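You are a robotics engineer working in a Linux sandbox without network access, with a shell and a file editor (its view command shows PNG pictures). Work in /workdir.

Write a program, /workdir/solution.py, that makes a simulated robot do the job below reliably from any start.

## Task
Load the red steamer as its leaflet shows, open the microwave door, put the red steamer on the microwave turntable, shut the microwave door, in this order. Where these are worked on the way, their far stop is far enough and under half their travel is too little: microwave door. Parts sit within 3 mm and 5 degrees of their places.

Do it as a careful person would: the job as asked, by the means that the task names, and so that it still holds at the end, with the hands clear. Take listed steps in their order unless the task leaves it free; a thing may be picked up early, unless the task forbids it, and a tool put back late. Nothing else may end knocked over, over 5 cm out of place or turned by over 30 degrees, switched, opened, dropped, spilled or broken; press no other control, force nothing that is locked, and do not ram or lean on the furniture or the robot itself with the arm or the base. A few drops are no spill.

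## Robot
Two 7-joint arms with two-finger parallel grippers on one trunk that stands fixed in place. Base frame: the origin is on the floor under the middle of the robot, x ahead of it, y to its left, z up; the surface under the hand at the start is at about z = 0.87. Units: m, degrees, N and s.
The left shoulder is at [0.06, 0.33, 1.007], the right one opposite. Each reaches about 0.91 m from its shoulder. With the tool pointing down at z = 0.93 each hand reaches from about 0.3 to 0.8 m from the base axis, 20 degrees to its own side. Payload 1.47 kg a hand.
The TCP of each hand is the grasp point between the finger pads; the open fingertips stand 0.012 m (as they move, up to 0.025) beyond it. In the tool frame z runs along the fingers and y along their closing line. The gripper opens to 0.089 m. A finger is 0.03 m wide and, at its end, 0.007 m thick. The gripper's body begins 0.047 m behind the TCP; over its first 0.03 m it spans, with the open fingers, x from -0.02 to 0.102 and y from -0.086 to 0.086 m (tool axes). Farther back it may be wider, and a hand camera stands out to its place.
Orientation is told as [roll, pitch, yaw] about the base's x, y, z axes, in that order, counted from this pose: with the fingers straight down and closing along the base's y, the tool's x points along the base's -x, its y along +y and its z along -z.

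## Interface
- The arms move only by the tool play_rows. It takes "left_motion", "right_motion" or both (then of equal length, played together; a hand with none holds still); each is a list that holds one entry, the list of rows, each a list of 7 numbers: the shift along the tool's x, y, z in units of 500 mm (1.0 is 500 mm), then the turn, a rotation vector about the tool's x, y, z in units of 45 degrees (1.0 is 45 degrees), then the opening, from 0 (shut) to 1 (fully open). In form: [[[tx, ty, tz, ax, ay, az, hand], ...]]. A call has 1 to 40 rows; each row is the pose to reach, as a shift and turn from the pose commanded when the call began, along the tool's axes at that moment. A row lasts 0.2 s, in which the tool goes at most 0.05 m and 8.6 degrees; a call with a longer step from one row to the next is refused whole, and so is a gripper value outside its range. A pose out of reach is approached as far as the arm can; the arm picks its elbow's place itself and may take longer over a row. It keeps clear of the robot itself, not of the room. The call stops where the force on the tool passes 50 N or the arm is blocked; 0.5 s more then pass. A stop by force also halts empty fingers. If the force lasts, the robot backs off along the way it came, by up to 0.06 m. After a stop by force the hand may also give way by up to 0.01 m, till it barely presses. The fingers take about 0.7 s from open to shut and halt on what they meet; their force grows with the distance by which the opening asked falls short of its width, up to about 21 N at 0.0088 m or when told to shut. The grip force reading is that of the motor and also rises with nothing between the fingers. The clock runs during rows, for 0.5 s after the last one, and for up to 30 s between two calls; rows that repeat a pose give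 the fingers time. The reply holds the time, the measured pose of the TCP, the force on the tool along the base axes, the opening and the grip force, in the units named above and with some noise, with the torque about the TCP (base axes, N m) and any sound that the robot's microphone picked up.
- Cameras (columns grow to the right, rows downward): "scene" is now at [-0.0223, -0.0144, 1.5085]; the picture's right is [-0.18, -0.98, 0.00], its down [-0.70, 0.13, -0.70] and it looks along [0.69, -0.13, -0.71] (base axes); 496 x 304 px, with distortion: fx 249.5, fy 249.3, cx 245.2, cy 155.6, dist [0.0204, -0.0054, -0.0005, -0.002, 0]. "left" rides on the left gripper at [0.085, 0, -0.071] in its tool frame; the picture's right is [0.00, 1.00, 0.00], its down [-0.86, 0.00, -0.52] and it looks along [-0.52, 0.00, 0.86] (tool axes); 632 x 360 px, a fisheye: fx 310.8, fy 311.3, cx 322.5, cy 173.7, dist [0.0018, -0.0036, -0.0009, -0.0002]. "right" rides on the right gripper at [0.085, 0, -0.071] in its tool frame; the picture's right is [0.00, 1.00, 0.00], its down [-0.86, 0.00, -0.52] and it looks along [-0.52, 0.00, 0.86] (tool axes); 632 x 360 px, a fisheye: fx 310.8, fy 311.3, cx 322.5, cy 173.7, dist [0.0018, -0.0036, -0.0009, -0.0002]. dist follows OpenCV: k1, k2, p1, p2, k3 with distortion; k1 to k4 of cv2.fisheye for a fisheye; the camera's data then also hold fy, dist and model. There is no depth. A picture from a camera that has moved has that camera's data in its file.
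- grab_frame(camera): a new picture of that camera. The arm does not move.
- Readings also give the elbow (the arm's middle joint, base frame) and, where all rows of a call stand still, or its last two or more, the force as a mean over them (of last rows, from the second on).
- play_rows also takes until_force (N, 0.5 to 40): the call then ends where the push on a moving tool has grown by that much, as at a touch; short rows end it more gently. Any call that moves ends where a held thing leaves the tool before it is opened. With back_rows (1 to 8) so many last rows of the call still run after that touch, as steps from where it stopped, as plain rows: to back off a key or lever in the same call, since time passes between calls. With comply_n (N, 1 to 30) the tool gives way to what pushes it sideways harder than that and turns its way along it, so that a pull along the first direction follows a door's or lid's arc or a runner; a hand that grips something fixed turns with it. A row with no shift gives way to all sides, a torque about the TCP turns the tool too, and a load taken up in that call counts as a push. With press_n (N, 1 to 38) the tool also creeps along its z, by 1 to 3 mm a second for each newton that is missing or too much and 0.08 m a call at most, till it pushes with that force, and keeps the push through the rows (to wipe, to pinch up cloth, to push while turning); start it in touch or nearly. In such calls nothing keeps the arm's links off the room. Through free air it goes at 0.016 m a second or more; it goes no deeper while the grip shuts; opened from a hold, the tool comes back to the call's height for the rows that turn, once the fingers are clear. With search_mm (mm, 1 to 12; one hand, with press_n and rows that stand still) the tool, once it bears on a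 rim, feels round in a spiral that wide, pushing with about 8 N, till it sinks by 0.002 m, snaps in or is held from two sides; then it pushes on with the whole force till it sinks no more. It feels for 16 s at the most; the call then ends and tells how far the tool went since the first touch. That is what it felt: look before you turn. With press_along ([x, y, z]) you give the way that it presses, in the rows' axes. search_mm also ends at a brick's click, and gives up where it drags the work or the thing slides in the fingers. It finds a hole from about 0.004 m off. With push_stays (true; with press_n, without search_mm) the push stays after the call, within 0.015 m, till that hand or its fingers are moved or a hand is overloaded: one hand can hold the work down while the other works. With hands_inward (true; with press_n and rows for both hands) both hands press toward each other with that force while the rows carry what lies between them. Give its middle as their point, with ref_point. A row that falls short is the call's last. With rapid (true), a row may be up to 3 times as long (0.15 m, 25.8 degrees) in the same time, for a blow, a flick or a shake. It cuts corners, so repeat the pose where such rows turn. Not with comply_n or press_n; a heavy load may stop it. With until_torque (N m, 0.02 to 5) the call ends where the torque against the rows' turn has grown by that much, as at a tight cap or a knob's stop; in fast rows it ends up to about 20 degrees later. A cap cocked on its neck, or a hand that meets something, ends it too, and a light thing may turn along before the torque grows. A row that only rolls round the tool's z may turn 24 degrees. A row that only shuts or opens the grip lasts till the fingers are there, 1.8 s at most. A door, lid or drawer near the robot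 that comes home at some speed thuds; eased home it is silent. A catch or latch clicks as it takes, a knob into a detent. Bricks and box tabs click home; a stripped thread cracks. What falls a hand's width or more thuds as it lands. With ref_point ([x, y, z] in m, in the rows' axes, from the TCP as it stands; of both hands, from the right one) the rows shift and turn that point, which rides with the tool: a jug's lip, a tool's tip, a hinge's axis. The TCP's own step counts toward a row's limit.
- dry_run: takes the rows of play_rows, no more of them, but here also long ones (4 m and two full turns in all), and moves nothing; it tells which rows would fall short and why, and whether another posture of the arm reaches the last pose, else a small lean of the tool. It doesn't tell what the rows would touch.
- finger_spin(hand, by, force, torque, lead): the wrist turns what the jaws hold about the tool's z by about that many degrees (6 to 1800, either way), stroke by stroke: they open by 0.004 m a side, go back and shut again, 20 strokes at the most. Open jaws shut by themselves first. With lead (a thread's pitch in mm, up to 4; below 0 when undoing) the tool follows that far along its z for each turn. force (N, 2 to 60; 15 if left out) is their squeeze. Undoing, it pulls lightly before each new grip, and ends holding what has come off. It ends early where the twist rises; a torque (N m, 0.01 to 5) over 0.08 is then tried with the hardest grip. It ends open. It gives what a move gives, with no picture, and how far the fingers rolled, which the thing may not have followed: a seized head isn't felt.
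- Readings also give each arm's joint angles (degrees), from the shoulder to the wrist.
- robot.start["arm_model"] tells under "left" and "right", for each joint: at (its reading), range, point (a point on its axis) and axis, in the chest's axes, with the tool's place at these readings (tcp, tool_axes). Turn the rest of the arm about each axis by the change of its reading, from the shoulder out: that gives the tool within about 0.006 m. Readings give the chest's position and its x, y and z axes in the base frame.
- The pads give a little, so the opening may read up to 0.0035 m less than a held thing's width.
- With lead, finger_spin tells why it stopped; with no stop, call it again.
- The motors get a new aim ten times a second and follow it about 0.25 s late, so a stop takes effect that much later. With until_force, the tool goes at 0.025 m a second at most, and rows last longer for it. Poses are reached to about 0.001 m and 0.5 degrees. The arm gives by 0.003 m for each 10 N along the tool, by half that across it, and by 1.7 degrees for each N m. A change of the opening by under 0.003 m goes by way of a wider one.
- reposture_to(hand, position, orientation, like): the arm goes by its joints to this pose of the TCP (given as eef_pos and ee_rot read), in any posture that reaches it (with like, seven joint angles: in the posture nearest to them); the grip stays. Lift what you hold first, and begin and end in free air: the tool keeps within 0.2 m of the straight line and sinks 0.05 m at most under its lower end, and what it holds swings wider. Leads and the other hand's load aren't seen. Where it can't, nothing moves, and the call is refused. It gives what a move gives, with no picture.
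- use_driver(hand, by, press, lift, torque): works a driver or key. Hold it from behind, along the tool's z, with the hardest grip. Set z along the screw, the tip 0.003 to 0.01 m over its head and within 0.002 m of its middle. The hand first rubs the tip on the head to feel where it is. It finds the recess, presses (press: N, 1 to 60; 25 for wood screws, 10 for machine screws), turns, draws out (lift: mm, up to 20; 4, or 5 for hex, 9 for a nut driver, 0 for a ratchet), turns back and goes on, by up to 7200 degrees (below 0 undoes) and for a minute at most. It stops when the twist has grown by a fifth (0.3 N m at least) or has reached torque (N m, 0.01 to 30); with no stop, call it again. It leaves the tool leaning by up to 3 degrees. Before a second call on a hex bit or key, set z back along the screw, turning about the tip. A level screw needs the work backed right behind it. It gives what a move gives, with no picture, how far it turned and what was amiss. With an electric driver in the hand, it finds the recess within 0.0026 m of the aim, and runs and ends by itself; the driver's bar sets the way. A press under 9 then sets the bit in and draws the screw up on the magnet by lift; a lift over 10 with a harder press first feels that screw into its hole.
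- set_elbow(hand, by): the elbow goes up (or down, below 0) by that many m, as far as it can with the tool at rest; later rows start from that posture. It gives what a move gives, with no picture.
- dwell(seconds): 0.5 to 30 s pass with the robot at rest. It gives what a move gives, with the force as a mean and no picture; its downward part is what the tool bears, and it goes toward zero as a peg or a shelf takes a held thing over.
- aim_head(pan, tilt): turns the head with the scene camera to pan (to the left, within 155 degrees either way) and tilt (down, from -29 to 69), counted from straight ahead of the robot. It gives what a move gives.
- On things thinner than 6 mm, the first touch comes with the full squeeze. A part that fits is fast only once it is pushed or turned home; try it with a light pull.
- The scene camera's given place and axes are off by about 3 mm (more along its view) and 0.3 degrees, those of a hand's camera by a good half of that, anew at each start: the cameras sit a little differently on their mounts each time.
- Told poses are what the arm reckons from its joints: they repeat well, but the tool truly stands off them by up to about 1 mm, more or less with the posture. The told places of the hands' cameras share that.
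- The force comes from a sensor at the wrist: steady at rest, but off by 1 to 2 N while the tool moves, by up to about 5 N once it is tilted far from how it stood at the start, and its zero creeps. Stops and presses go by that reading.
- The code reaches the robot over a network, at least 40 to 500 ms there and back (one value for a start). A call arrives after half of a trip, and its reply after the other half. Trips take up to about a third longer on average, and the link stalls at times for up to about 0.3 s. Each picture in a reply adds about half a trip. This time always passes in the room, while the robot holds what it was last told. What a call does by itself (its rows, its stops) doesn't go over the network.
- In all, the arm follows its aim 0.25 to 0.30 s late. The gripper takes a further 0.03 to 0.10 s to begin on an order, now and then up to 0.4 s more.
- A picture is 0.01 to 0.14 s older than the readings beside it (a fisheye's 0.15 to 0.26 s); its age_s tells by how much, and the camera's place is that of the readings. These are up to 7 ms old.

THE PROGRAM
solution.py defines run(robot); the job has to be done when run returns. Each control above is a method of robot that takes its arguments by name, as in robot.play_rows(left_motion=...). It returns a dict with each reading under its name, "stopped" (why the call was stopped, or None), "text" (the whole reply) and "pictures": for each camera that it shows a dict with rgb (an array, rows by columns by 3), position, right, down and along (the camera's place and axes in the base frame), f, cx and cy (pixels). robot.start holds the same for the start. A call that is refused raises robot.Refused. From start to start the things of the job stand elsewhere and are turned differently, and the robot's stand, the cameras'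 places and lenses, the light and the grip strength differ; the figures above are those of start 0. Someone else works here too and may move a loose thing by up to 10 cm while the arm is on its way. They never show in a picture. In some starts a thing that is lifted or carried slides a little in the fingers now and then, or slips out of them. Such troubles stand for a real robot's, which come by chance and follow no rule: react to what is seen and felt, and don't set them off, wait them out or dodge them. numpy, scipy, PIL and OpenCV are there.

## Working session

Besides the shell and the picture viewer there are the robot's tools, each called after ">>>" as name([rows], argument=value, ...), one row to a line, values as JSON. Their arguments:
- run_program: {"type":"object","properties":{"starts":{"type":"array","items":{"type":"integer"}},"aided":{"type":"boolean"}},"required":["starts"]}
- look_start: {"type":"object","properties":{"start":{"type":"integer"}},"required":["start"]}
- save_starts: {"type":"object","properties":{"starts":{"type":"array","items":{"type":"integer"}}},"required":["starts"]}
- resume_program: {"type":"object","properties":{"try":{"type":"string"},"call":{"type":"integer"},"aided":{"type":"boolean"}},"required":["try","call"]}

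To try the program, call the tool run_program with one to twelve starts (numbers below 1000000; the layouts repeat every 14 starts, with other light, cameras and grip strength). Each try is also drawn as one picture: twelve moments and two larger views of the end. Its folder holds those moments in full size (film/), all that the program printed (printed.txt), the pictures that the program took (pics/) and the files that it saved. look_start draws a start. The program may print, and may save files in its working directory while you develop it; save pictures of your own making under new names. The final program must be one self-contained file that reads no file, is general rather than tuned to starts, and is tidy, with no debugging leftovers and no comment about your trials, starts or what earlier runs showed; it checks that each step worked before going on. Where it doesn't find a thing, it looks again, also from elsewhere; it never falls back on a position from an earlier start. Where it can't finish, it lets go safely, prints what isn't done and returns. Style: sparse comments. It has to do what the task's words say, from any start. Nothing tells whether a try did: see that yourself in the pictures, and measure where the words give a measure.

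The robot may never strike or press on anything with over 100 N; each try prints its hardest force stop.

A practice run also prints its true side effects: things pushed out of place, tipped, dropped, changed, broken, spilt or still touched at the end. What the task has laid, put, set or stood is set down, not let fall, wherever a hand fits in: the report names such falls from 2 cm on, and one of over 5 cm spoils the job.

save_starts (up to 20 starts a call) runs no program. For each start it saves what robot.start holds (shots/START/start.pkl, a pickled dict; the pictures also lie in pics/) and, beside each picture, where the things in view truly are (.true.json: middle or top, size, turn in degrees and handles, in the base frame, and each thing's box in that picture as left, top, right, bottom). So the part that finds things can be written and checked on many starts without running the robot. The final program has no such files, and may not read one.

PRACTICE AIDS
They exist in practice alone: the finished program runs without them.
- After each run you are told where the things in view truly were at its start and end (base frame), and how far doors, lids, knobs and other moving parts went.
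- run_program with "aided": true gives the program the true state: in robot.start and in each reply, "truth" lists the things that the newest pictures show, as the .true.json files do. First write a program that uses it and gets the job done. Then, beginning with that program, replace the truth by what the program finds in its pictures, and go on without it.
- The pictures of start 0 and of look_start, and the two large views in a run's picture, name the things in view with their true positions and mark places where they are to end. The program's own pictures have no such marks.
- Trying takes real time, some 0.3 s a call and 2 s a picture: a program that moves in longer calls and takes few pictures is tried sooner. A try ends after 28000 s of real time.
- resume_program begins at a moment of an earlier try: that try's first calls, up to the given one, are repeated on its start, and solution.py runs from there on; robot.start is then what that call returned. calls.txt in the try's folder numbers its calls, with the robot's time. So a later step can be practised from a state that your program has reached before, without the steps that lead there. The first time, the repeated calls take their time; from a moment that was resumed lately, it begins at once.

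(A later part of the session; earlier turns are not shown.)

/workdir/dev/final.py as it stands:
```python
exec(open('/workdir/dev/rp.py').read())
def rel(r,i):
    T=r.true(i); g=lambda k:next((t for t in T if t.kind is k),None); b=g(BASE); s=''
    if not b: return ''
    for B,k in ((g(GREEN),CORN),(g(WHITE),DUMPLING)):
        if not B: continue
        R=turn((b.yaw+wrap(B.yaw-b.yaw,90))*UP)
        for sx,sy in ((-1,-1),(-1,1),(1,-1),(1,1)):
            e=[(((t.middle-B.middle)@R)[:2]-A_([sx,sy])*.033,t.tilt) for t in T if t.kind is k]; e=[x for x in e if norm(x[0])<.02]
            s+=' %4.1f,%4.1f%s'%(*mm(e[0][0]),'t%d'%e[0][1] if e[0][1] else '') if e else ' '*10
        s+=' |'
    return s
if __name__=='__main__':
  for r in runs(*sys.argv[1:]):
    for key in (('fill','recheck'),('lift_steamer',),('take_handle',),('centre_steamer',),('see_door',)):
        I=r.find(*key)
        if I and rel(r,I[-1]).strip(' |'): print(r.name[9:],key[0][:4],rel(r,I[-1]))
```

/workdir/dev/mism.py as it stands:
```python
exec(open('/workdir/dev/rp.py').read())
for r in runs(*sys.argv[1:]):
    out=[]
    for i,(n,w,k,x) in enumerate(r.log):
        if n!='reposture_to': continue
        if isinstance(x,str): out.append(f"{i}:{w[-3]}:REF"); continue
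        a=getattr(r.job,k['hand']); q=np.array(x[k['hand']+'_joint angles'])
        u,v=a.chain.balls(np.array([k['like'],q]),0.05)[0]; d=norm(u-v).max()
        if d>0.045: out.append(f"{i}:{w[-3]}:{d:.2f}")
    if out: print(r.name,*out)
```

>>> run_program(starts=[140,152,153,154,155,156,158,161,163,164,165,166], aided=true)

```text
start 140: the program ran to its end; ended at 1262 s after 767 calls; force stops 0; side effects: none; picture: runs/040_start140/film.png
truly, at the start (base frame, m): red steamer middle [0.321, -0.358, 0.885], turned 101.0 degrees; green steamer basket middle [0.296, -0.562, 0.899], turned -87.0 degrees; corn piece middle [0.527, -0.173, 0.886], turned 15.0 degrees; corn piece middle [0.74, -0.422, 0.886], turned 59.0 degrees; corn piece middle [0.615, -0.356, 0.89], turned -90.0 degrees; corn piece middle [0.593, -0.422, 0.89], turned 123.0 degrees; white steamer basket middle [0.313, -0.725, 0.899], turned -180.0 degrees; dumpling middle [0.623, -0.231, 0.889], turned 147.0 degrees; dumpling middle [0.514, -0.25, 0.889], turned -25.0 degrees; dumpling middle [0.555, -0.356, 0.889], turned -90.0 degrees; dumpling middle [0.527, -0.414, 0.889], turned -109.0 degrees; red steamer lid middle [0.314, -0.902, 0.888], turned -87.0 degrees; white vent plug middle [0.501, -0.311, 0.887], turned 140.0 degrees; microwave door middle [0.638, 0.154, 1.039], turned to 0.0 degrees (shut 0.0, open 100.0); microwave turntable top [0.792, 0.157, 0.948], turned -90.0 degrees; power level key middle [0.615, -0.08, 1.096], slid to -0.0 (shut 0.0, open 0.001)
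truly, at the end (base frame, m): red steamer middle [0.768, 0.154, 0.963], turned -78.0 degrees; green steamer basket middle [0.79, 0.159, 0.997], turned 102.0 degrees; corn piece middle [0.815, 0.197, 0.998], turned 86.0 degrees; corn piece middle [0.752, 0.183, 0.998], turned -139.0 degrees; corn piece middle [0.765, 0.12, 0.998], turned -39.0 degrees; corn piece middle [0.829, 0.133, 0.998], turned -105.0 degrees; white steamer basket middle [0.79, 0.159, 1.041], turned 12.0 degrees; dumpling middle [0.752, 0.185, 1.041], turned -81.0 degrees; dumpling middle [0.765, 0.121, 1.041], turned 30.0 degrees; dumpling middle [0.815, 0.197, 1.041], turned -33.0 degrees; dumpling middle [0.829, 0.134, 1.041], turned -5.0 degrees; white vent plug middle [0.791, 0.159, 1.089], turned -117.0 degrees; microwave door middle [0.638, 0.154, 1.039], turned to 0.0 degrees (shut 0.0, open 100.0); long steamer tray middle [0.305, -0.732, 0.876], turned -87.0 degrees; mug middle [0.53, -0.54, 0.917], turned -125.0 degrees; mug middle [0.545, -0.68, 0.917], turned 160.0 degrees
truly, parts that move: microwave door turns from 0 (shut) to 100 (open) degrees: 0 at the start, 0 to 99 on the way, 0 at the end; power level key slides from 0 (shut) to 1 (open) mm: -0 at the start, -0 to -0 on the way, -0 at the end; reheat key slides from 0 (shut) to 1 (open) mm: -0 at the start, -0 to -0 on the way, -0 at the end; hot drink key slides from 0 (shut) to 1 (open) mm: -0 at the start, -0 to -0 on the way, -0 at the end; one key slides from 0 (shut) to 1 (open) mm: -0 at the start, -0 to -0 on the way, -0 at the end; eight key slides from 0 (shut) to 1 (open) mm: -0 at the start, -0 to -0 on the way, -0 at the end; oats key slides from 0 (shut) to 1 (open) mm: -0 at the start, -0 to -0 on the way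, -0 at the end; steam veg key slides from 0 (shut) to 1 (open) mm: -0 at the start, -0 to -0 on the way, -0 at the end
Done.

start 152: the program ran to its end; ended at 1058 s after 544 calls; force stops 0; side effects: none; picture: runs/040_start152/film.png
truly, at the start (base frame, m): red steamer middle [0.314, -0.352, 0.885], turned -99.0 degrees; green steamer basket middle [0.302, -0.559, 0.899], turned -88.0 degrees; corn piece middle [0.707, -0.322, 0.886], turned -38.0 degrees; corn piece middle [0.615, -0.295, 0.89], turned -90.0 degrees; corn piece middle [0.615, -0.356, 0.89], turned -90.0 degrees; corn piece middle [0.615, -0.417, 0.89], turned -90.0 degrees; white steamer basket middle [0.308, -0.729, 0.899], turned -88.0 degrees; dumpling middle [0.555, -0.234, 0.889], turned -90.0 degrees; dumpling middle [0.722, -0.428, 0.885], turned 91.0 degrees; dumpling middle [0.555, -0.356, 0.889], turned -90.0 degrees; dumpling middle [0.555, -0.417, 0.889], turned -90.0 degrees; red steamer lid middle [0.315, -0.899, 0.888], turned -88.0 degrees; white vent plug middle [0.43, -0.336, 0.883], turned 72.0 degrees; microwave door middle [0.638, 0.154, 1.039], turned to 0.0 degrees (shut 0.0, open 100.0); one key middle [0.615, -0.066, 1.076], slid to -0.0 (shut 0.0, open 0.001); power level key middle [0.615, -0.08, 1.096], slid to -0.0 (shut 0.0, open 0.001)
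truly, at the end (base frame, m): red steamer middle [0.771, 0.155, 0.963], turned -77.0 degrees; green steamer basket middle [0.793, 0.159, 0.997], turned 103.0 degrees; corn piece middle [0.819, 0.199, 0.998], turned 20.0 degrees; corn piece middle [0.768, 0.12, 0.998], turned -32.0 degrees; corn piece middle [0.754, 0.184, 0.998], turned 179.0 degrees; corn piece middle [0.833, 0.135, 0.999], turned 58.0 degrees; white steamer basket middle [0.793, 0.159, 1.041], turned 103.0 degrees; dumpling middle [0.819, 0.199, 1.041], turned -47.0 degrees; dumpling middle [0.769, 0.121, 1.041], turned 164.0 degrees; dumpling middle [0.833, 0.135, 1.042], turned 44.0 degrees; dumpling middle [0.755, 0.184, 1.041], turned -2.0 degrees; white vent plug middle [0.794, 0.16, 1.089], turned 67.0 degrees; microwave door middle [0.638, 0.154, 1.039], turned to 0.0 degrees (shut 0.0, open 100.0); long steamer tray middle [0.308, -0.729, 0.876], turned -88.0 degrees; mug middle [0.53, -0.54, 0.917], turned -125.0 degrees; mug middle [0.545, -0.68, 0.917], turned 160.0 degrees
truly, parts that move: microwave door turns from 0 (shut) to 100 (open) degrees: 0 at the start, 0 to 98.8 on the way, 0 at the end; one key slides from 0 (shut) to 1 (open) mm: -0 at the start, -0 to -0 on the way, -0 at the end; power level key slides from 0 (shut) to 1 (open) mm: -0 at the start, -0 to -0 on the way, -0 at the end; reheat key slides from 0 (shut) to 1 (open) mm: -0 at the start, -0 to -0 on the way, -0 at the end; hot drink key slides from 0 (shut) to 1 (open) mm: -0 at the start, -0 to -0 on the way, -0 at the end; four key slides from 0 (shut) to 1 (open) mm: -0 at the start, -0 to -0 on the way, -0 at the end; eight key slides from 0 (shut) to 1 (open) mm: -0 at the start, -0 to -0 on the way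, -0 at the end; nine key slides from 0 (shut) to 1 (open) mm: -0 at the start, -0 to -0 on the way, -0 at the end
Done.

start 153: the program ran to its end; ended at 911 s after 539 calls; force stops 0; side effects: none; picture: runs/040_start153/film.png
truly, at the start (base frame, m): red steamer middle [0.315, -0.273, 0.885], turned -75.0 degrees; green steamer basket middle [0.323, -0.488, 0.899], turned -93.0 degrees; corn piece middle [0.714, -0.168, 0.886], turned -38.0 degrees; corn piece middle [0.595, -0.183, 0.89], turned -39.0 degrees; corn piece middle [0.615, -0.256, 0.89], turned -90.0 degrees; corn piece middle [0.615, -0.317, 0.89], turned -90.0 degrees; white steamer basket middle [0.313, -0.658, 0.899], turned -93.0 degrees; dumpling middle [0.509, -0.186, 0.889], turned 114.0 degrees; dumpling middle [0.738, -0.369, 0.885], turned 132.0 degrees; dumpling middle [0.765, -0.241, 0.885], turned 123.0 degrees; dumpling middle [0.555, -0.317, 0.889], turned -90.0 degrees; red steamer lid middle [0.302, -0.828, 0.888], turned -93.0 degrees; white vent plug middle [0.527, -0.256, 0.887], turned -101.0 degrees; microwave door middle [0.638, 0.254, 1.039], turned to 0.0 degrees (shut 0.0, open 100.0); microwave turntable top [0.792, 0.257, 0.948], turned -90.0 degrees; power level key middle [0.615, 0.02, 1.096], slid to -0.0 (shut 0.0, open 0.001)
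truly, at the end (base frame, m): red steamer middle [0.77, 0.254, 0.963], turned -77.0 degrees; green steamer basket middle [0.792, 0.259, 0.997], turned 13.0 degrees; white steamer basket middle [0.792, 0.26, 1.041], turned 102.0 degrees; red steamer lid middle [0.792, 0.26, 1.074], turned 102.0 degrees; white vent plug middle [0.792, 0.26, 1.089], turned 16.0 degrees; microwave door middle [0.638, 0.254, 1.039], turned to 0.0 degrees (shut 0.0, open 100.0); long steamer tray middle [0.313, -0.658, 0.876], turned -93.0 degrees; mug middle [0.545, -0.58, 0.917], turned 160.0 degrees; mug middle [0.53, -0.44, 0.917], turned -125.0 degrees; cereal bowl middle [0.565, -0.75, 0.904], turned -90.0 degrees
truly, parts that move: microwave door turns from 0 (shut) to 100 (open) degrees: 0 at the start, 0 to 99.2 on the way, 0 at the end; power level key slides from 0 (shut) to 1 (open) mm: -0 at the start, -0 to -0 on the way, -0 at the end; reheat key slides from 0 (shut) to 1 (open) mm: -0 at the start, -0 to -0 on the way, -0 at the end; hot drink key slides from 0 (shut) to 1 (open) mm: -0 at the start, -0 to -0 on the way, -0 at the end; one key slides from 0 (shut) to 1 (open) mm: -0 at the start, -0 to -0 on the way, -0 at the end; nine key slides from 0 (shut) to 1 (open) mm: -0 at the start, -0 to -0 on the way, -0 at the end; steam veg key slides from 0 (shut) to 1 (open) mm: -0 at the start, -0 to -0 on the way, -0 at the end; oats key slides from 0 (shut) to 1 (open) mm: -0 at the start, -0 to -0 on the way, -0 at the end
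Done.

start 154: the program ran to its end; ended at 1034 s after 545 calls; force stops 0; side effects: none; picture: runs/040_start154/film.png
truly, at the start (base frame, m): red steamer middle [0.321, -0.358, 0.885], turned 101.0 degrees; green steamer basket middle [0.296, -0.562, 0.899], turned -87.0 degrees; corn piece middle [0.527, -0.173, 0.886], turned 15.0 degrees; corn piece middle [0.74, -0.422, 0.886], turned 59.0 degrees; corn piece middle [0.615, -0.356, 0.89], turned -90.0 degrees; corn piece middle [0.593, -0.422, 0.89], turned 123.0 degrees; white steamer basket middle [0.313, -0.725, 0.899], turned -180.0 degrees; dumpling middle [0.623, -0.231, 0.889], turned 147.0 degrees; dumpling middle [0.514, -0.25, 0.889], turned -25.0 degrees; dumpling middle [0.555, -0.356, 0.889], turned -90.0 degrees; dumpling middle [0.527, -0.414, 0.889], turned -109.0 degrees; red steamer lid middle [0.314, -0.902, 0.888], turned -87.0 degrees; white vent plug middle [0.501, -0.311, 0.887], turned 140.0 degrees; microwave door middle [0.638, 0.154, 1.039], turned to 0.0 degrees (shut 0.0, open 100.0); one key middle [0.615, -0.066, 1.076], slid to -0.0 (shut 0.0, open 0.001); power level key middle [0.615, -0.08, 1.096], slid to -0.0 (shut 0.0, open 0.001)
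truly, at the end (base frame, m): red steamer middle [0.768, 0.153, 0.963], turned -77.0 degrees; green steamer basket middle [0.79, 0.159, 0.997], turned 103.0 degrees; corn piece middle [0.814, 0.196, 0.998], turned 88.0 degrees; corn piece middle [0.75, 0.183, 0.998], turned -138.0 degrees; corn piece middle [0.765, 0.119, 0.998], turned -32.0 degrees; corn piece middle [0.83, 0.135, 0.998], turned -119.0 degrees; white steamer basket middle [0.791, 0.158, 1.041], turned 13.0 degrees; dumpling middle [0.766, 0.119, 1.041], turned 19.0 degrees; dumpling middle [0.816, 0.197, 1.041], turned -32.0 degrees; dumpling middle [0.83, 0.133, 1.041], turned -6.0 degrees; white vent plug middle [0.791, 0.158, 1.089], turned -117.0 degrees; microwave door middle [0.638, 0.154, 1.039], turned to 0.0 degrees (shut 0.0, open 100.0); long steamer tray middle [0.305, -0.732, 0.876], turned -87.0 degrees; mug middle [0.53, -0.54, 0.917], turned -125.0 degrees; mug middle [0.545, -0.68, 0.917], turned 160.0 degrees
truly, parts that move: microwave door turns from 0 (shut) to 100 (open) degrees: 0 at the start, 0 to 99 on the way, 0 at the end; one key slides from 0 (shut) to 1 (open) mm: -0 at the start, -0 to -0 on the way, -0 at the end; power level key slides from 0 (shut) to 1 (open) mm: -0 at the start, -0 to -0 on the way, -0 at the end; reheat key slides from 0 (shut) to 1 (open) mm: -0 at the start, -0 to -0 on the way, -0 at the end; hot drink key slides from 0 (shut) to 1 (open) mm: -0 at the start, -0 to -0 on the way, -0 at the end; four key slides from 0 (shut) to 1 (open) mm: -0 at the start, -0 to -0 on the way, -0 at the end; eight key slides from 0 (shut) to 1 (open) mm: -0 at the start, -0 to -0 on the way, -0 at the end; seven key slides from 0 (shut) to 1 (open) mm: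 -0 at the start, -0 to -0 on the way, -0 at the end
Done.

start 155: the program ran to its end; ended at 1095 s after 522 calls; force stops 0; side effects: none; picture: runs/040_start155/film.png
truly, at the start (base frame, m): red steamer middle [0.343, -0.339, 0.885], turned -88.0 degrees; green steamer basket middle [0.347, -0.526, 0.899], turned -92.0 degrees; corn piece middle [0.489, -0.245, 0.89], turned 23.0 degrees; corn piece middle [0.625, -0.258, 0.89], turned -32.0 degrees; corn piece middle [0.624, -0.381, 0.89], turned -40.0 degrees; corn piece middle [0.668, -0.476, 0.886], turned -90.0 degrees; white steamer basket middle [0.342, -0.696, 0.899], turned -92.0 degrees; dumpling middle [0.555, -0.234, 0.889], turned -90.0 degrees; dumpling middle [0.555, -0.295, 0.889], turned -90.0 degrees; dumpling middle [0.734, -0.308, 0.885], turned -170.0 degrees; dumpling middle [0.555, -0.417, 0.889], turned -90.0 degrees; red steamer lid middle [0.337, -0.866, 0.888], turned -92.0 degrees; white vent plug middle [0.485, -0.314, 0.887], turned 17.0 degrees; microwave door middle [0.638, 0.154, 1.039], turned to 0.0 degrees (shut 0.0, open 100.0); power level key middle [0.615, -0.08, 1.096], slid to -0.0 (shut 0.0, open 0.001); one key middle [0.615, -0.066, 1.076], slid to -0.0 (shut 0.0, open 0.001)
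truly, at the end (base frame, m): red steamer middle [0.77, 0.152, 0.963], turned -77.0 degrees; green steamer basket middle [0.792, 0.158, 0.997], turned 13.0 degrees; corn piece middle [0.768, 0.12, 0.998], turned 67.0 degrees; corn piece middle [0.752, 0.183, 0.998], turned 116.0 degrees; corn piece middle [0.832, 0.134, 0.998], turned 109.0 degrees; corn piece middle [0.816, 0.198, 0.999], turned 28.0 degrees; white steamer basket middle [0.792, 0.159, 1.041], turned 103.0 degrees; dumpling middle [0.832, 0.135, 1.041], turned 44.0 degrees; dumpling middle [0.816, 0.2, 1.042], turned -31.0 degrees; dumpling middle [0.767, 0.12, 1.041], turned -127.0 degrees; dumpling middle [0.752, 0.184, 1.041], turned 0.0 degrees; white vent plug middle [0.792, 0.159, 1.089], turned 120.0 degrees; microwave door middle [0.638, 0.154, 1.039], turned to 0.0 degrees (shut 0.0, open 100.0); long steamer tray middle [0.342, -0.696, 0.876], turned -92.0 degrees; mug middle [0.53, -0.54, 0.917], turned -125.0 degrees; mug middle [0.545, -0.68, 0.917], turned 160.0 degrees
truly, parts that move: microwave door turns from 0 (shut) to 100 (open) degrees: 0 at the start, 0 to 99.2 on the way, 0 at the end; power level key slides from 0 (shut) to 1 (open) mm: -0 at the start, -0 to -0 on the way, -0 at the end; one key slides from 0 (shut) to 1 (open) mm: -0 at the start, -0 to -0 on the way, -0 at the end; reheat key slides from 0 (shut) to 1 (open) mm: -0 at the start, -0 to -0 on the way, -0 at the end; hot drink key slides from 0 (shut) to 1 (open) mm: -0 at the start, -0 to -0 on the way, -0 at the end; four key slides from 0 (shut) to 1 (open) mm: -0 at the start, -0 to -0 on the way, -0 at the end; eight key slides from 0 (shut) to 1 (open) mm: -0 at the start, -0 to -0 on the way, -0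 at the end; seven key slides from 0 (shut) to 1 (open) mm: -0 at the start, -0 to -0 on the way, -0 at the end
Done.

start 156: the program ran to its end; ended at 944 s after 516 calls; force stops 0; side effects: none; picture: runs/040_start156/film.png
truly, at the start (base frame, m): red steamer middle [0.347, -0.366, 0.885], turned -93.0 degrees; green steamer basket middle [0.368, -0.577, 0.899], turned 89.0 degrees; corn piece middle [0.737, -0.47, 0.886], turned -96.0 degrees; corn piece middle [0.748, -0.238, 0.886], turned -134.0 degrees; corn piece middle [0.615, -0.356, 0.89], turned -90.0 degrees; corn piece middle [0.615, -0.417, 0.89], turned -90.0 degrees; white steamer basket middle [0.347, -0.731, 0.899], turned -91.0 degrees; dumpling middle [0.527, -0.239, 0.889], turned 55.0 degrees; dumpling middle [0.739, -0.321, 0.885], turned -131.0 degrees; dumpling middle [0.555, -0.356, 0.889], turned -90.0 degrees; dumpling middle [0.555, -0.417, 0.889], turned -90.0 degrees; red steamer lid middle [0.345, -0.901, 0.888], turned -91.0 degrees; white vent plug middle [0.489, -0.177, 0.883], turned 132.0 degrees; microwave door middle [0.638, 0.154, 1.039], turned to 0.0 degrees (shut 0.0, open 100.0); power level key middle [0.615, -0.08, 1.096], slid to -0.0 (shut 0.0, open 0.001); one key middle [0.615, -0.066, 1.076], slid to -0.0 (shut 0.0, open 0.001)
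truly, at the end (base frame, m): red steamer middle [0.77, 0.154, 0.963], turned -77.0 degrees; green steamer basket middle [0.792, 0.158, 0.997], turned -167.0 degrees; corn piece middle [0.756, 0.184, 0.998], turned 66.0 degrees; corn piece middle [0.768, 0.12, 0.998], turned -34.0 degrees; corn piece middle [0.831, 0.132, 0.999], turned 117.0 degrees; white steamer basket middle [0.792, 0.157, 1.041], turned 102.0 degrees; dumpling middle [0.754, 0.182, 1.041], turned -174.0 degrees; dumpling middle [0.818, 0.195, 1.041], turned -19.0 degrees; dumpling middle [0.831, 0.132, 1.041], turned 12.0 degrees; red steamer lid middle [0.793, 0.157, 1.074], turned 102.0 degrees; white vent plug middle [0.793, 0.157, 1.089], turned -126.0 degrees; microwave door middle [0.638, 0.154, 1.039], turned to 0.0 degrees (shut 0.0, open 100.0); long steamer tray middle [0.347, -0.731, 0.876], turned -91.0 degrees; mug middle [0.53, -0.54, 0.917], turned -125.0 degrees; mug middle [0.545, -0.68, 0.917], turned 160.0 degrees
truly, parts that move: microwave door turns from 0 (shut) to 100 (open) degrees: 0 at the start, 0 to 99.6 on the way, 0 at the end; power level key slides from 0 (shut) to 1 (open) mm: -0 at the start, -0 to -0 on the way, -0 at the end; one key slides from 0 (shut) to 1 (open) mm: -0 at the start, -0 to -0 on the way, -0 at the end; reheat key slides from 0 (shut) to 1 (open) mm: -0 at the start, -0 to -0 on the way, -0 at the end; hot drink key slides from 0 (shut) to 1 (open) mm: -0 at the start, -0 to -0 on the way, -0 at the end; four key slides from 0 (shut) to 1 (open) mm: -0 at the start, -0 to -0 on the way, -0 at the end; eight key slides from 0 (shut) to 1 (open) mm: -0 at the start, -0 to -0 on the way, -0 at the end; five key slides from 0 (shut) to 1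 (open) mm: -0 at the start, -0 to -0 on the way, -0 at the end
Done.

start 158: the program ran to its end; ended at 953 s after 546 calls; force stops 0; side effects: none; picture: runs/040_start158/film.png
truly, at the start (base frame, m): red steamer middle [0.297, -0.345, 0.885], turned -88.0 degrees; green steamer basket middle [0.299, -0.535, 0.899], turned -89.0 degrees; corn piece middle [0.724, -0.371, 0.886], turned -103.0 degrees; corn piece middle [0.613, -0.294, 0.89], turned -90.0 degrees; corn piece middle [0.738, -0.226, 0.886], turned 54.0 degrees; corn piece middle [0.493, -0.43, 0.89], turned 78.0 degrees; white steamer basket middle [0.302, -0.705, 0.899], turned -89.0 degrees; dumpling middle [0.553, -0.233, 0.889], turned -90.0 degrees; dumpling middle [0.553, -0.294, 0.889], turned -90.0 degrees; dumpling middle [0.737, -0.459, 0.885], turned 115.0 degrees; dumpling middle [0.553, -0.416, 0.889], turned -90.0 degrees; red steamer lid middle [0.304, -0.875, 0.888], turned -89.0 degrees; white vent plug middle [0.536, -0.341, 0.887], turned -90.0 degrees; microwave door middle [0.638, 0.154, 1.039], turned to 0.0 degrees (shut 0.0, open 100.0); power level key middle [0.615, -0.08, 1.096], slid to -0.0 (shut 0.0, open 0.001); one key middle [0.615, -0.066, 1.076], slid to -0.0 (shut 0.0, open 0.001)
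truly, at the end (base frame, m): red steamer middle [0.769, 0.154, 0.963], turned -77.0 degrees; green steamer basket middle [0.79, 0.158, 0.997], turned 103.0 degrees; corn piece middle [0.765, 0.119, 0.998], turned -45.0 degrees; corn piece middle [0.815, 0.197, 0.998], turned -32.0 degrees; corn piece middle [0.752, 0.183, 0.998], turned 150.0 degrees; white steamer basket middle [0.789, 0.158, 1.041], turned 103.0 degrees; dumpling middle [0.765, 0.119, 1.041], turned -47.0 degrees; dumpling middle [0.75, 0.183, 1.041], turned 13.0 degrees; dumpling middle [0.815, 0.197, 1.041], turned -173.0 degrees; dumpling middle [0.828, 0.132, 1.041], turned 13.0 degrees; white vent plug middle [0.79, 0.159, 1.089], turned 13.0 degrees; microwave door middle [0.638, 0.154, 1.039], turned to 0.0 degrees (shut 0.0, open 100.0); long steamer tray middle [0.302, -0.705, 0.876], turned -89.0 degrees; mug middle [0.53, -0.54, 0.917], turned -125.0 degrees; mug middle [0.545, -0.68, 0.917], turned 160.0 degrees
truly, parts that move: microwave door turns from 0 (shut) to 100 (open) degrees: 0 at the start, 0 to 99.5 on the way, 0 at the end; power level key slides from 0 (shut) to 1 (open) mm: -0 at the start, -0 to -0 on the way, -0 at the end; one key slides from 0 (shut) to 1 (open) mm: -0 at the start, -0 to -0 on the way, -0 at the end; reheat key slides from 0 (shut) to 1 (open) mm: -0 at the start, -0 to -0 on the way, -0 at the end; hot drink key slides from 0 (shut) to 1 (open) mm: -0 at the start, -0 to -0 on the way, -0 at the end; four key slides from 0 (shut) to 1 (open) mm: -0 at the start, -0 to -0 on the way, -0 at the end; eight key slides from 0 (shut) to 1 (open) mm: -0 at the start, -0 to -0 on the way, -0 at the end; seven key slides from 0 (shut) to 1 (open) mm: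 -0 at the start, -0 to -0 on the way, -0 at the end
Done.

start 161: the program ran to its end; ended at 976 s after 557 calls; force stops 0; side effects: none; picture: runs/040_start161/film.png
truly, at the start (base frame, m): red steamer middle [0.355, -0.241, 0.885], turned -91.0 degrees; green steamer basket middle [0.363, -0.424, 0.899], turned -89.0 degrees; corn piece middle [0.732, -0.201, 0.886], turned 77.0 degrees; corn piece middle [0.681, -0.125, 0.89], turned -165.0 degrees; corn piece middle [0.792, -0.087, 0.886], turned -46.0 degrees; corn piece middle [0.742, -0.33, 0.886], turned -175.0 degrees; white steamer basket middle [0.367, -0.594, 0.899], turned -89.0 degrees; dumpling middle [0.56, -0.103, 0.889], turned 66.0 degrees; dumpling middle [0.751, -0.269, 0.885], turned 106.0 degrees; dumpling middle [0.571, -0.192, 0.889], turned 50.0 degrees; dumpling middle [0.605, -0.267, 0.889], turned -90.0 degrees; red steamer lid middle [0.371, -0.764, 0.888], turned -89.0 degrees; white vent plug middle [0.5, -0.266, 0.883], turned 63.0 degrees; microwave door middle [0.688, 0.304, 1.039], turned to 0.0 degrees (shut 0.0, open 100.0); power level key middle [0.665, 0.07, 1.096], slid to -0.0 (shut 0.0, open 0.001); reheat key middle [0.664, 0.033, 1.094], slid to -0.0 (shut 0.0, open 0.001)
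truly, at the end (base frame, m): red steamer middle [0.82, 0.304, 0.963], turned -78.0 degrees; green steamer basket middle [0.842, 0.309, 0.997], turned 12.0 degrees; white steamer basket middle [0.841, 0.31, 1.041], turned 102.0 degrees; red steamer lid middle [0.842, 0.31, 1.074], turned 102.0 degrees; white vent plug middle [0.842, 0.31, 1.089], turned 180.0 degrees; microwave door middle [0.688, 0.304, 1.039], turned to 0.0 degrees (shut 0.0, open 100.0); long steamer tray middle [0.367, -0.594, 0.876], turned -89.0 degrees; mug middle [0.595, -0.53, 0.917], turned 160.0 degrees; cereal bowl middle [0.615, -0.7, 0.904], turned -90.0 degrees; mug middle [0.58, -0.39, 0.917], turned -125.0 degrees
truly, parts that move: microwave door turns from 0 (shut) to 100 (open) degrees: 0 at the start, 0 to 99.8 on the way, 0 at the end; power level key slides from 0 (shut) to 1 (open) mm: -0 at the start, -0 to -0 on the way, -0 at the end; reheat key slides from 0 (shut) to 1 (open) mm: -0 at the start, -0 to -0 on the way, -0 at the end; hot drink key slides from 0 (shut) to 1 (open) mm: -0 at the start, -0 to -0 on the way, -0 at the end; three key slides from 0 (shut) to 1 (open) mm: -0 at the start, -0 to -0 on the way, -0 at the end; one key slides from 0 (shut) to 1 (open) mm: -0 at the start, -0 to -0 on the way, -0 at the end; four key slides from 0 (shut) to 1 (open) mm: -0 at the start, -0 to -0 on the way, -0 at the end; nine key slides from 0 (shut) to 1 (open) mm: -0 at the start, -0 to -0 on the way, -0 at the end
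Done.

start 163: the program ran to its end; ended at 1134 s after 528 calls; force stops 0; side effects: none; picture: runs/040_start163/film.png
truly, at the start (base frame, m): red steamer middle [0.343, -0.473, 0.885], turned -93.0 degrees; green steamer basket middle [0.318, -0.698, 0.899], turned -90.0 degrees; corn piece middle [0.717, -0.415, 0.886], turned 164.0 degrees; corn piece middle [0.615, -0.447, 0.89], turned 141.0 degrees; corn piece middle [0.745, -0.545, 0.886], turned 56.0 degrees; corn piece middle [0.615, -0.517, 0.89], turned -90.0 degrees; white steamer basket middle [0.317, -0.868, 0.899], turned -90.0 degrees; dumpling middle [0.751, -0.318, 0.885], turned 41.0 degrees; dumpling middle [0.555, -0.395, 0.889], turned -90.0 degrees; dumpling middle [0.555, -0.456, 0.889], turned -90.0 degrees; dumpling middle [0.555, -0.517, 0.889], turned -90.0 degrees; red steamer lid middle [0.316, -1.038, 0.888], turned -90.0 degrees; white vent plug middle [0.546, -0.332, 0.887], turned -169.0 degrees; microwave door middle [0.638, 0.054, 1.039], turned to 0.0 degrees (shut 0.0, open 100.0); one key middle [0.615, -0.166, 1.076], slid to -0.0 (shut 0.0, open 0.001); power level key middle [0.615, -0.18, 1.096], slid to -0.0 (shut 0.0, open 0.001)
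truly, at the end (base frame, m): red steamer middle [0.771, 0.054, 0.963], turned -77.0 degrees; green steamer basket middle [0.792, 0.059, 0.997], turned 102.0 degrees; corn piece middle [0.832, 0.034, 0.998], turned -49.0 degrees; corn piece middle [0.753, 0.084, 0.998], turned -56.0 degrees; corn piece middle [0.816, 0.098, 0.998], turned 129.0 degrees; corn piece middle [0.766, 0.02, 0.998], turned -33.0 degrees; white steamer basket middle [0.792, 0.058, 1.041], turned 102.0 degrees; dumpling middle [0.767, 0.02, 1.041], turned -48.0 degrees; dumpling middle [0.831, 0.033, 1.041], turned 65.0 degrees; dumpling middle [0.817, 0.098, 1.041], turned -93.0 degrees; white vent plug middle [0.792, 0.058, 1.089], turned -82.0 degrees; microwave door middle [0.638, 0.054, 1.039], turned to 0.0 degrees (shut 0.0, open 100.0); mug middle [0.53, -0.64, 0.917], turned -125.0 degrees; mug middle [0.545, -0.78, 0.917], turned 160.0 degrees; long steamer tray middle [0.317, -0.868, 0.876], turned -90.0 degrees; lunch tray middle [0.56, -0.425, 0.876], turned -90.0 degrees
truly, parts that move: microwave door turns from 0 (shut) to 100 (open) degrees: 0 at the start, 0 to 99.1 on the way, 0 at the end; one key slides from 0 (shut) to 1 (open) mm: -0 at the start, -0 to -0 on the way, -0 at the end; power level key slides from 0 (shut) to 1 (open) mm: -0 at the start, -0 to -0 on the way, -0 at the end; reheat key slides from 0 (shut) to 1 (open) mm: -0 at the start, -0 to -0 on the way, -0 at the end; hot drink key slides from 0 (shut) to 1 (open) mm: -0 at the start, -0 to -0 on the way, -0 at the end; four key slides from 0 (shut) to 1 (open) mm: -0 at the start, -0 to -0 on the way, -0 at the end; seven key slides from 0 (shut) to 1 (open) mm: -0 at the start, -0 to -0 on the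 way, -0 at the end; baked potato key slides from 0 (shut) to 1 (open) mm: -0 at the start, -0 to -0 on the way, -0 at the end
Done.

start 164: the program ran to its end; ended at 1080 s after 498 calls; force stops 0; side effects: none; picture: runs/040_start164/film.png
truly, at the start (base frame, m): red steamer middle [0.355, -0.295, 0.885], turned -3.0 degrees; green steamer basket middle [0.391, -0.502, 0.899], turned -92.0 degrees; corn piece middle [0.559, -0.124, 0.886], turned 126.0 degrees; corn piece middle [0.767, -0.254, 0.886], turned -126.0 degrees; corn piece middle [0.544, -0.368, 0.89], turned 156.0 degrees; corn piece middle [0.665, -0.367, 0.89], turned -90.0 degrees; white steamer basket middle [0.386, -0.672, 0.899], turned -92.0 degrees; dumpling middle [0.605, -0.184, 0.889], turned -90.0 degrees; dumpling middle [0.605, -0.245, 0.889], turned -90.0 degrees; dumpling middle [0.605, -0.306, 0.889], turned -90.0 degrees; dumpling middle [0.605, -0.367, 0.889], turned -90.0 degrees; red steamer lid middle [0.381, -0.842, 0.888], turned -92.0 degrees; white vent plug middle [0.535, -0.206, 0.887], turned -29.0 degrees; microwave door middle [0.688, 0.204, 1.039], turned to 0.0 degrees (shut 0.0, open 100.0); power level key middle [0.665, -0.03, 1.096], slid to -0.0 (shut 0.0, open 0.001); one key middle [0.665, -0.016, 1.076], slid to -0.0 (shut 0.0, open 0.001)
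truly, at the end (base frame, m): red steamer middle [0.82, 0.204, 0.963], turned -78.0 degrees; green steamer basket middle [0.842, 0.208, 0.997], turned 12.0 degrees; corn piece middle [0.882, 0.182, 0.999], turned -76.0 degrees; corn piece middle [0.867, 0.247, 0.998], turned -68.0 degrees; corn piece middle [0.802, 0.234, 0.998], turned -117.0 degrees; corn piece middle [0.817, 0.169, 0.998], turned -33.0 degrees; white steamer basket middle [0.843, 0.208, 1.041], turned 102.0 degrees; dumpling middle [0.804, 0.233, 1.041], turned 42.0 degrees; dumpling middle [0.869, 0.247, 1.041], turned -48.0 degrees; dumpling middle [0.882, 0.182, 1.042], turned 26.0 degrees; dumpling middle [0.819, 0.17, 1.041], turned -78.0 degrees; white vent plug middle [0.843, 0.208, 1.089], turned 72.0 degrees; microwave door middle [0.688, 0.204, 1.039], turned to 0.0 degrees (shut 0.0, open 100.0); long steamer tray middle [0.386, -0.672, 0.876], turned -92.0 degrees; mug middle [0.595, -0.63, 0.917], turned 160.0 degrees; mug middle [0.58, -0.49, 0.917], turned -125.0 degrees
truly, parts that move: microwave door turns from 0 (shut) to 100 (open) degrees: 0 at the start, 0 to 99.4 on the way, 0 at the end; power level key slides from 0 (shut) to 1 (open) mm: -0 at the start, -0 to -0 on the way, -0 at the end; one key slides from 0 (shut) to 1 (open) mm: -0 at the start, -0 to -0 on the way, -0 at the end; reheat key slides from 0 (shut) to 1 (open) mm: -0 at the start, -0 to -0 on the way, -0 at the end; hot drink key slides from 0 (shut) to 1 (open) mm: -0 at the start, -0 to -0 on the way, -0 at the end; four key slides from 0 (shut) to 1 (open) mm: -0 at the start, -0 to -0 on the way, -0 at the end; eight key slides from 0 (shut) to 1 (open) mm: -0 at the start, -0 to -0 on the way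, -0 at the end; nine key slides from 0 (shut) to 1 (open) mm: -0 at the start, -0 to -0 on the way, -0 at the end
Done.

start 165: the program ran to its end; ended at 964 s after 554 calls; force stops 0; side effects: none; picture: runs/040_start165/film.png
truly, at the start (base frame, m): red steamer middle [0.328, -0.375, 0.885], turned -101.0 degrees; green steamer basket middle [0.311, -0.569, 0.899], turned -86.0 degrees; corn piece middle [0.569, -0.172, 0.886], turned 159.0 degrees; corn piece middle [0.631, -0.22, 0.89], turned 6.0 degrees; corn piece middle [0.756, -0.31, 0.886], turned -92.0 degrees; corn piece middle [0.615, -0.417, 0.89], turned -90.0 degrees; white steamer basket middle [0.323, -0.738, 0.899], turned -86.0 degrees; dumpling middle [0.505, -0.257, 0.889], turned 162.0 degrees; dumpling middle [0.613, -0.306, 0.889], turned -119.0 degrees; dumpling middle [0.513, -0.36, 0.889], turned -30.0 degrees; dumpling middle [0.555, -0.417, 0.889], turned -90.0 degrees; red steamer lid middle [0.334, -0.908, 0.888], turned -86.0 degrees; white vent plug middle [0.723, -0.453, 0.883], turned 70.0 degrees; microwave door middle [0.638, 0.154, 1.039], turned to 0.0 degrees (shut 0.0, open 100.0); power level key middle [0.615, -0.08, 1.096], slid to -0.0 (shut 0.0, open 0.001); one key middle [0.615, -0.066, 1.076], slid to -0.0 (shut 0.0, open 0.001)
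truly, at the end (base frame, m): red steamer middle [0.77, 0.154, 0.963], turned -77.0 degrees; green steamer basket middle [0.79, 0.159, 0.997], turned 103.0 degrees; corn piece middle [0.813, 0.198, 0.998], turned -128.0 degrees; corn piece middle [0.83, 0.136, 0.998], turned -160.0 degrees; corn piece middle [0.764, 0.12, 0.998], turned -32.0 degrees; white steamer basket middle [0.79, 0.16, 1.041], turned 103.0 degrees; dumpling middle [0.764, 0.121, 1.041], turned -155.0 degrees; dumpling middle [0.813, 0.199, 1.041], turned -62.0 degrees; dumpling middle [0.83, 0.135, 1.041], turned 117.0 degrees; dumpling middle [0.75, 0.184, 1.041], turned 60.0 degrees; white vent plug middle [0.79, 0.159, 1.089], turned -174.0 degrees; microwave door middle [0.638, 0.154, 1.039], turned to 0.0 degrees (shut 0.0, open 100.0); long steamer tray middle [0.323, -0.738, 0.876], turned -86.0 degrees; mug middle [0.53, -0.54, 0.917], turned -125.0 degrees; mug middle [0.545, -0.68, 0.917], turned 160.0 degrees
truly, parts that move: microwave door turns from 0 (shut) to 100 (open) degrees: 0 at the start, 0 to 99.2 on the way, 0 at the end; power level key slides from 0 (shut) to 1 (open) mm: -0 at the start, -0 to -0 on the way, -0 at the end; one key slides from 0 (shut) to 1 (open) mm: -0 at the start, -0 to -0 on the way, -0 at the end; reheat key slides from 0 (shut) to 1 (open) mm: -0 at the start, -0 to -0 on the way, -0 at the end; hot drink key slides from 0 (shut) to 1 (open) mm: -0 at the start, -0 to -0 on the way, -0 at the end; oats key slides from 0 (shut) to 1 (open) mm: -0 at the start, -0 to -0 on the way, -0 at the end; soup key slides from 0 (shut) to 1 (open) mm: -0 at the start, -0 to -0 on the way, -0 at the end; four key slides from 0 (shut) to 1 (open) mm: -0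 at the start, -0 to -0 on the way, -0 at the end
Done.

start 166: the program ran to its end; ended at 995 s after 561 calls; force stops 0; side effects: none; picture: runs/040_start166/film.png
truly, at the start (base frame, m): red steamer middle [0.314, -0.352, 0.885], turned -99.0 degrees; green steamer basket middle [0.302, -0.559, 0.899], turned -88.0 degrees; corn piece middle [0.707, -0.322, 0.886], turned -38.0 degrees; corn piece middle [0.615, -0.295, 0.89], turned -90.0 degrees; corn piece middle [0.615, -0.356, 0.89], turned -90.0 degrees; corn piece middle [0.615, -0.417, 0.89], turned -90.0 degrees; white steamer basket middle [0.308, -0.729, 0.899], turned -88.0 degrees; dumpling middle [0.555, -0.234, 0.889], turned -90.0 degrees; dumpling middle [0.722, -0.428, 0.885], turned 91.0 degrees; dumpling middle [0.555, -0.356, 0.889], turned -90.0 degrees; dumpling middle [0.555, -0.417, 0.889], turned -90.0 degrees; red steamer lid middle [0.315, -0.899, 0.888], turned -88.0 degrees; white vent plug middle [0.43, -0.336, 0.883], turned 72.0 degrees; microwave door middle [0.638, 0.154, 1.039], turned to 0.0 degrees (shut 0.0, open 100.0); power level key middle [0.615, -0.08, 1.096], slid to -0.0 (shut 0.0, open 0.001); one key middle [0.615, -0.066, 1.076], slid to -0.0 (shut 0.0, open 0.001)
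truly, at the end (base frame, m): red steamer middle [0.772, 0.154, 0.963], turned -77.0 degrees; green steamer basket middle [0.792, 0.159, 0.997], turned 104.0 degrees; corn piece middle [0.831, 0.133, 0.998], turned 58.0 degrees; corn piece middle [0.815, 0.198, 0.998], turned 88.0 degrees; corn piece middle [0.752, 0.182, 0.998], turned 59.0 degrees; white steamer basket middle [0.792, 0.158, 1.041], turned 104.0 degrees; dumpling middle [0.751, 0.181, 1.041], turned 44.0 degrees; dumpling middle [0.767, 0.119, 1.041], turned 164.0 degrees; dumpling middle [0.83, 0.133, 1.041], turned 59.0 degrees; dumpling middle [0.815, 0.197, 1.041], turned 13.0 degrees; red steamer lid middle [0.791, 0.158, 1.074], turned 104.0 degrees; white vent plug middle [0.791, 0.158, 1.089], turned 77.0 degrees; microwave door middle [0.638, 0.154, 1.039], turned to 0.0 degrees (shut 0.0, open 100.0); long steamer tray middle [0.308, -0.729, 0.876], turned -88.0 degrees; mug middle [0.53, -0.54, 0.917], turned -125.0 degrees; mug middle [0.545, -0.68, 0.917], turned 160.0 degrees
truly, parts that move: microwave door turns from 0 (shut) to 100 (open) degrees: 0 at the start, 0 to 100 on the way, 0 at the end; power level key slides from 0 (shut) to 1 (open) mm: -0 at the start, -0 to -0 on the way, -0 at the end; one key slides from 0 (shut) to 1 (open) mm: -0 at the start, -0 to -0 on the way, -0 at the end; reheat key slides from 0 (shut) to 1 (open) mm: -0 at the start, -0 to -0 on the way, -0 at the end; hot drink key slides from 0 (shut) to 1 (open) mm: -0 at the start, -0 to -0 on the way, -0 at the end; four key slides from 0 (shut) to 1 (open) mm: -0 at the start, -0 to -0 on the way, -0 at the end; eight key slides from 0 (shut) to 1 (open) mm: -0 at the start, -0 to -0 on the way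, -0 at the end; seven key slides from 0 (shut) to 1 (open) mm: -0 at the start, -0 to -0 on the way, -0 at the end
Done.
```

```bash
cd /workdir && export OMP_NUM_THREADS=1; python3 dev/story.py 040 | sed -e 's/rePTLo/+/g' -e 's/|open_door.*|carry_in@[0-9]* r. |centre_steamer@[0-9]* . |shut_door@[0-9]* .D\[click@[0-9]*\].d//'; python3 dev/final.py 040 | grep -E "fill|see_"; python3 dev/mism.py 040
```

```text
040_start140  |prepare@0 .Secmg |place_base@42 ePTLoe |add_layer@72 ePTLol |fill@105 rePTLTLTLTLTLTLTLTLo+++r |add_layer@264 ePTLol |fill@296 +++rePreePTLor |add_layer@421 ePTLol |add_plug@450 rePTL[snap@473]or |open_door@480 .Ud.D.d |carry_in@516 r. |stand_back@533 . |carry_in@537 rPTLorPTLo+lrPTLorPTLo+lrr. |centre_steamer@734 . |shut_door@745 .D[click@761].d
040_start152  |prepare@0 .Secmg |place_base@39 eePTLoe |add_layer@72 ePTLoePTLol |fill@130 ++++r |add_layer@244 ePTLol |fill@278 ++++r |add_layer@395 ePTLol |add_plug@423 rePTL[snap@447]or 
040_start153  |prepare@0 .Secmg |place_base@40 eePTLoe |add_layer@73 ePTLol |fill@107 ++++r |add_layer@221 ePTLol |fill@253 ++++r |add_layer@372 ePreePTLol |add_plug@423 rePTL[snap@445]or 
040_start154  |prepare@0 .Secmg |place_base@40 ePTLoe |add_layer@67 ePTLol |fill@96 rePTLTLTLTLTLTLTLTLo+++r |add_layer@254 ePTLol |fill@282 ++++r |add_layer@395 ePTLol |add_plug@423 rePTL[snap@446]or 
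040_start155  |prepare@0 .Secmg |place_base@39 ePeePTLoe |add_layer@84 ePTLol |fill@113 ++++r |add_layer@227 ePTLol |fill@261 ++++r |add_layer@374 ePTLol |add_plug@402 rePTL[snap@425]or 
040_start156  |prepare@0 .Secmg |place_base@38 eePTLoe |add_layer@70 ePTLol |fill@99 ++++r |add_layer@216 ePTLol |fill@248 ++++r |add_layer@365 ePTLol |add_plug@394 rePTL[snap@417]or 
040_start158  |prepare@0 .Secmg |place_base@41 eePTLoe |add_layer@75 ePTLol |fill@108 ++++r |add_layer@229 ePTLol |fill@262 ++++r |add_layer@379 eP+l |add_plug@420 +r.[snap@453] 
040_start161  |prepare@0 .Secmg |place_base@40 ePTLoe |add_layer@67 ePTLol |fill@95 +rePTLTLTLTLTLTLTLTLo++r |add_layer@252 ePreePTLol |fill@295 ++++r |add_layer@410 ePTLol |add_plug@438 rePTL[snap@462]or 
040_start163  |prepare@0 .Secmg |place_base@40 eeePTLoe |add_layer@73 ePTLol |fill@103 ++++r |add_layer@220 ePTLol |fill@252 +++reePTLor |add_layer@372 ePTLol |add_plug@404 rePTL[snap@427]or 
040_start164  |prepare@0 .Secmg |place_base@41 ePTLoe |add_layer@68 ePTLol |fill@96 ++++r |add_layer@211 ePTLol |fill@239 ++++r |add_layer@350 ePTLol |add_plug@377 rePTL[snap@400]or 
040_start165  |prepare@0 .Secmg |place_base@41 ePTLoe |add_layer@70 ePTLol |fill@103 reP++++r |add_layer@238 ePTLol |fill@270 ++rePreePTLo+r |add_layer@405 ePTLol |add_plug@434 rePTL[snap@458]or 
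040_start166  |prepare@0 .Secmg |place_base@40 ePTLoe |add_layer@69 ePTLoePTLol |fill@129 rePreePTLo+++r |add_layer@260 ePTLol |fill@294 ++++r |add_layer@410 ePTLol |add_plug@439 rePTL[snap@462]or 
140 fill   0.6, 0.4  1.4,-0.5 -0.4, 0.6 -0.6,-0.4 | -1.4, 0.4 -0.6, 0.4 -1.4,-0.5 -0.5,-1.4 |
140 see_   0.4, 0.1  0.8,-1.6 -0.3,-0.5 -0.6,-1.0 |  0.6, 1.0  1.2, 0.3 -0.1, 0.4 -0.6,-1.0 |
152 fill   1.0,-1.0  1.0,-1.0  1.0, 0.0  1.0, 0.0 | -0.0, 0.0 -0.0, 0.0 -0.0, 0.0  1.0, 0.0 |
152 see_  -0.1, 0.6  0.6, 0.1  0.6, 0.6  1.3, 0.1 |  1.1, 1.4  1.6,-0.1  0.6, 0.6  1.3, 0.1 |
153 fill  -1.0, 1.0  1.0, 1.0 -1.0, 1.0 -0.0, 0.0 | -1.0, 1.0  1.0, 0.0 -1.0, 1.0 -0.0,-1.0 |
154 fill   0.0, 0.0  0.0,-1.0 -1.0, 0.0 -1.0,-2.0 |  0.0, 1.0  0.0, 0.0 -1.0, 0.0 -0.0, 0.0 |
154 see_  -0.4,-0.4 -0.6,-0.6  0.6, 0.6 -1.3,-2.3 | -0.1, 0.6           -0.6,-0.1  0.1,-0.6 |
155 fill   1.0, 1.0  0.0, 0.0 -0.0,-1.0 -0.0, 0.0 |  0.0,-1.0 -1.0, 0.0 -0.0,-1.0 -0.0, 0.0 |
155 see_   1.1, 1.4 -0.4, 0.4  0.6, 0.6 -0.6, 0.6 | -0.1, 0.6 -0.4, 0.4  0.6, 0.6 -0.4, 1.6 |
156 fill  -2.0, 1.0  0.0, 1.0 -1.0, 0.0 -0.0, 1.0 | -1.0, 1.0  1.0, 0.0 -1.0, 0.0 -1.0,-1.0 |
156 see_   1.1, 1.4  3.8, 0.4 -0.8,-1.1           |            1.0,-0.6 -0.1, 0.4  0.3,-1.2 |
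158 fill   0.0, 0.0 -1.0, 0.0 -0.0,-1.0 -1.0, 0.0 |  0.0,-1.0 -1.0,-1.0 -1.0,-1.0 -0.0, 0.0 |
158 see_  -0.1, 0.6  1.6,-0.1            0.1,-0.6 |  0.8, 0.4  0.6, 0.1 -0.8,-1.1  1.1,-0.8 |
161 fill  -1.4, 0.4  0.4,-0.6 -1.4, 1.5 -2.6, 1.5 | -0.4,-0.6  0.4, 0.4 -0.4, 0.6 -0.6, 0.6 |
163 fill  -1.0, 0.0  0.0, 0.0  0.0, 0.0 -1.0, 0.0 |  0.0, 0.0  1.0, 0.0  0.0, 0.0  0.0, 0.0 |
163 see_  -0.5, 0.3  0.1,-0.4  0.9, 0.2 -1.4, 0.2 |  0.6, 1.0           -0.1, 0.4 -0.2, 0.9 |
164 fill   0.1,-0.2 -1.2, 0.8  1.2,-0.8 -1.1, 0.1 |  0.1,-0.2 -0.2,-0.1 -0.8, 0.1 -0.2, 1.2 |
164 see_   0.4, 0.1 -0.7, 0.7  0.7,-0.7 -0.4,-0.1 |  1.6, 0.8  0.1,-0.4 -0.3,-0.5  0.5,-0.3 |
165 fill  -2.0, 0.0  0.0, 1.0 -1.0, 1.0 -2.0,-1.0 | -0.4,-0.6 -0.6,-0.6  0.6,-0.4 -1.6,-0.4 |
165 see_  -1.1, 0.8            0.8, 1.6 -1.8,-0.2 | -1.1, 0.8 -0.6,-0.6  0.4,-0.4 -1.8,-0.2 |
166 fill  -2.0, 0.0 -2.0,-1.0 -1.0, 0.0 -3.0, 0.0 | -1.0,-1.0 -1.0,-2.0 -1.0,-1.0 -1.0,-2.0 |
166 see_            -0.2,-1.0 -1.4,-1.7 -1.2,-0.7 | -0.7, 1.2 -1.2,-0.8 -2.2,-0.5 -1.2,-0.7 |
040_start140 28:look:0.09 29:look:0.09
040_start163 282:look:0.35
```

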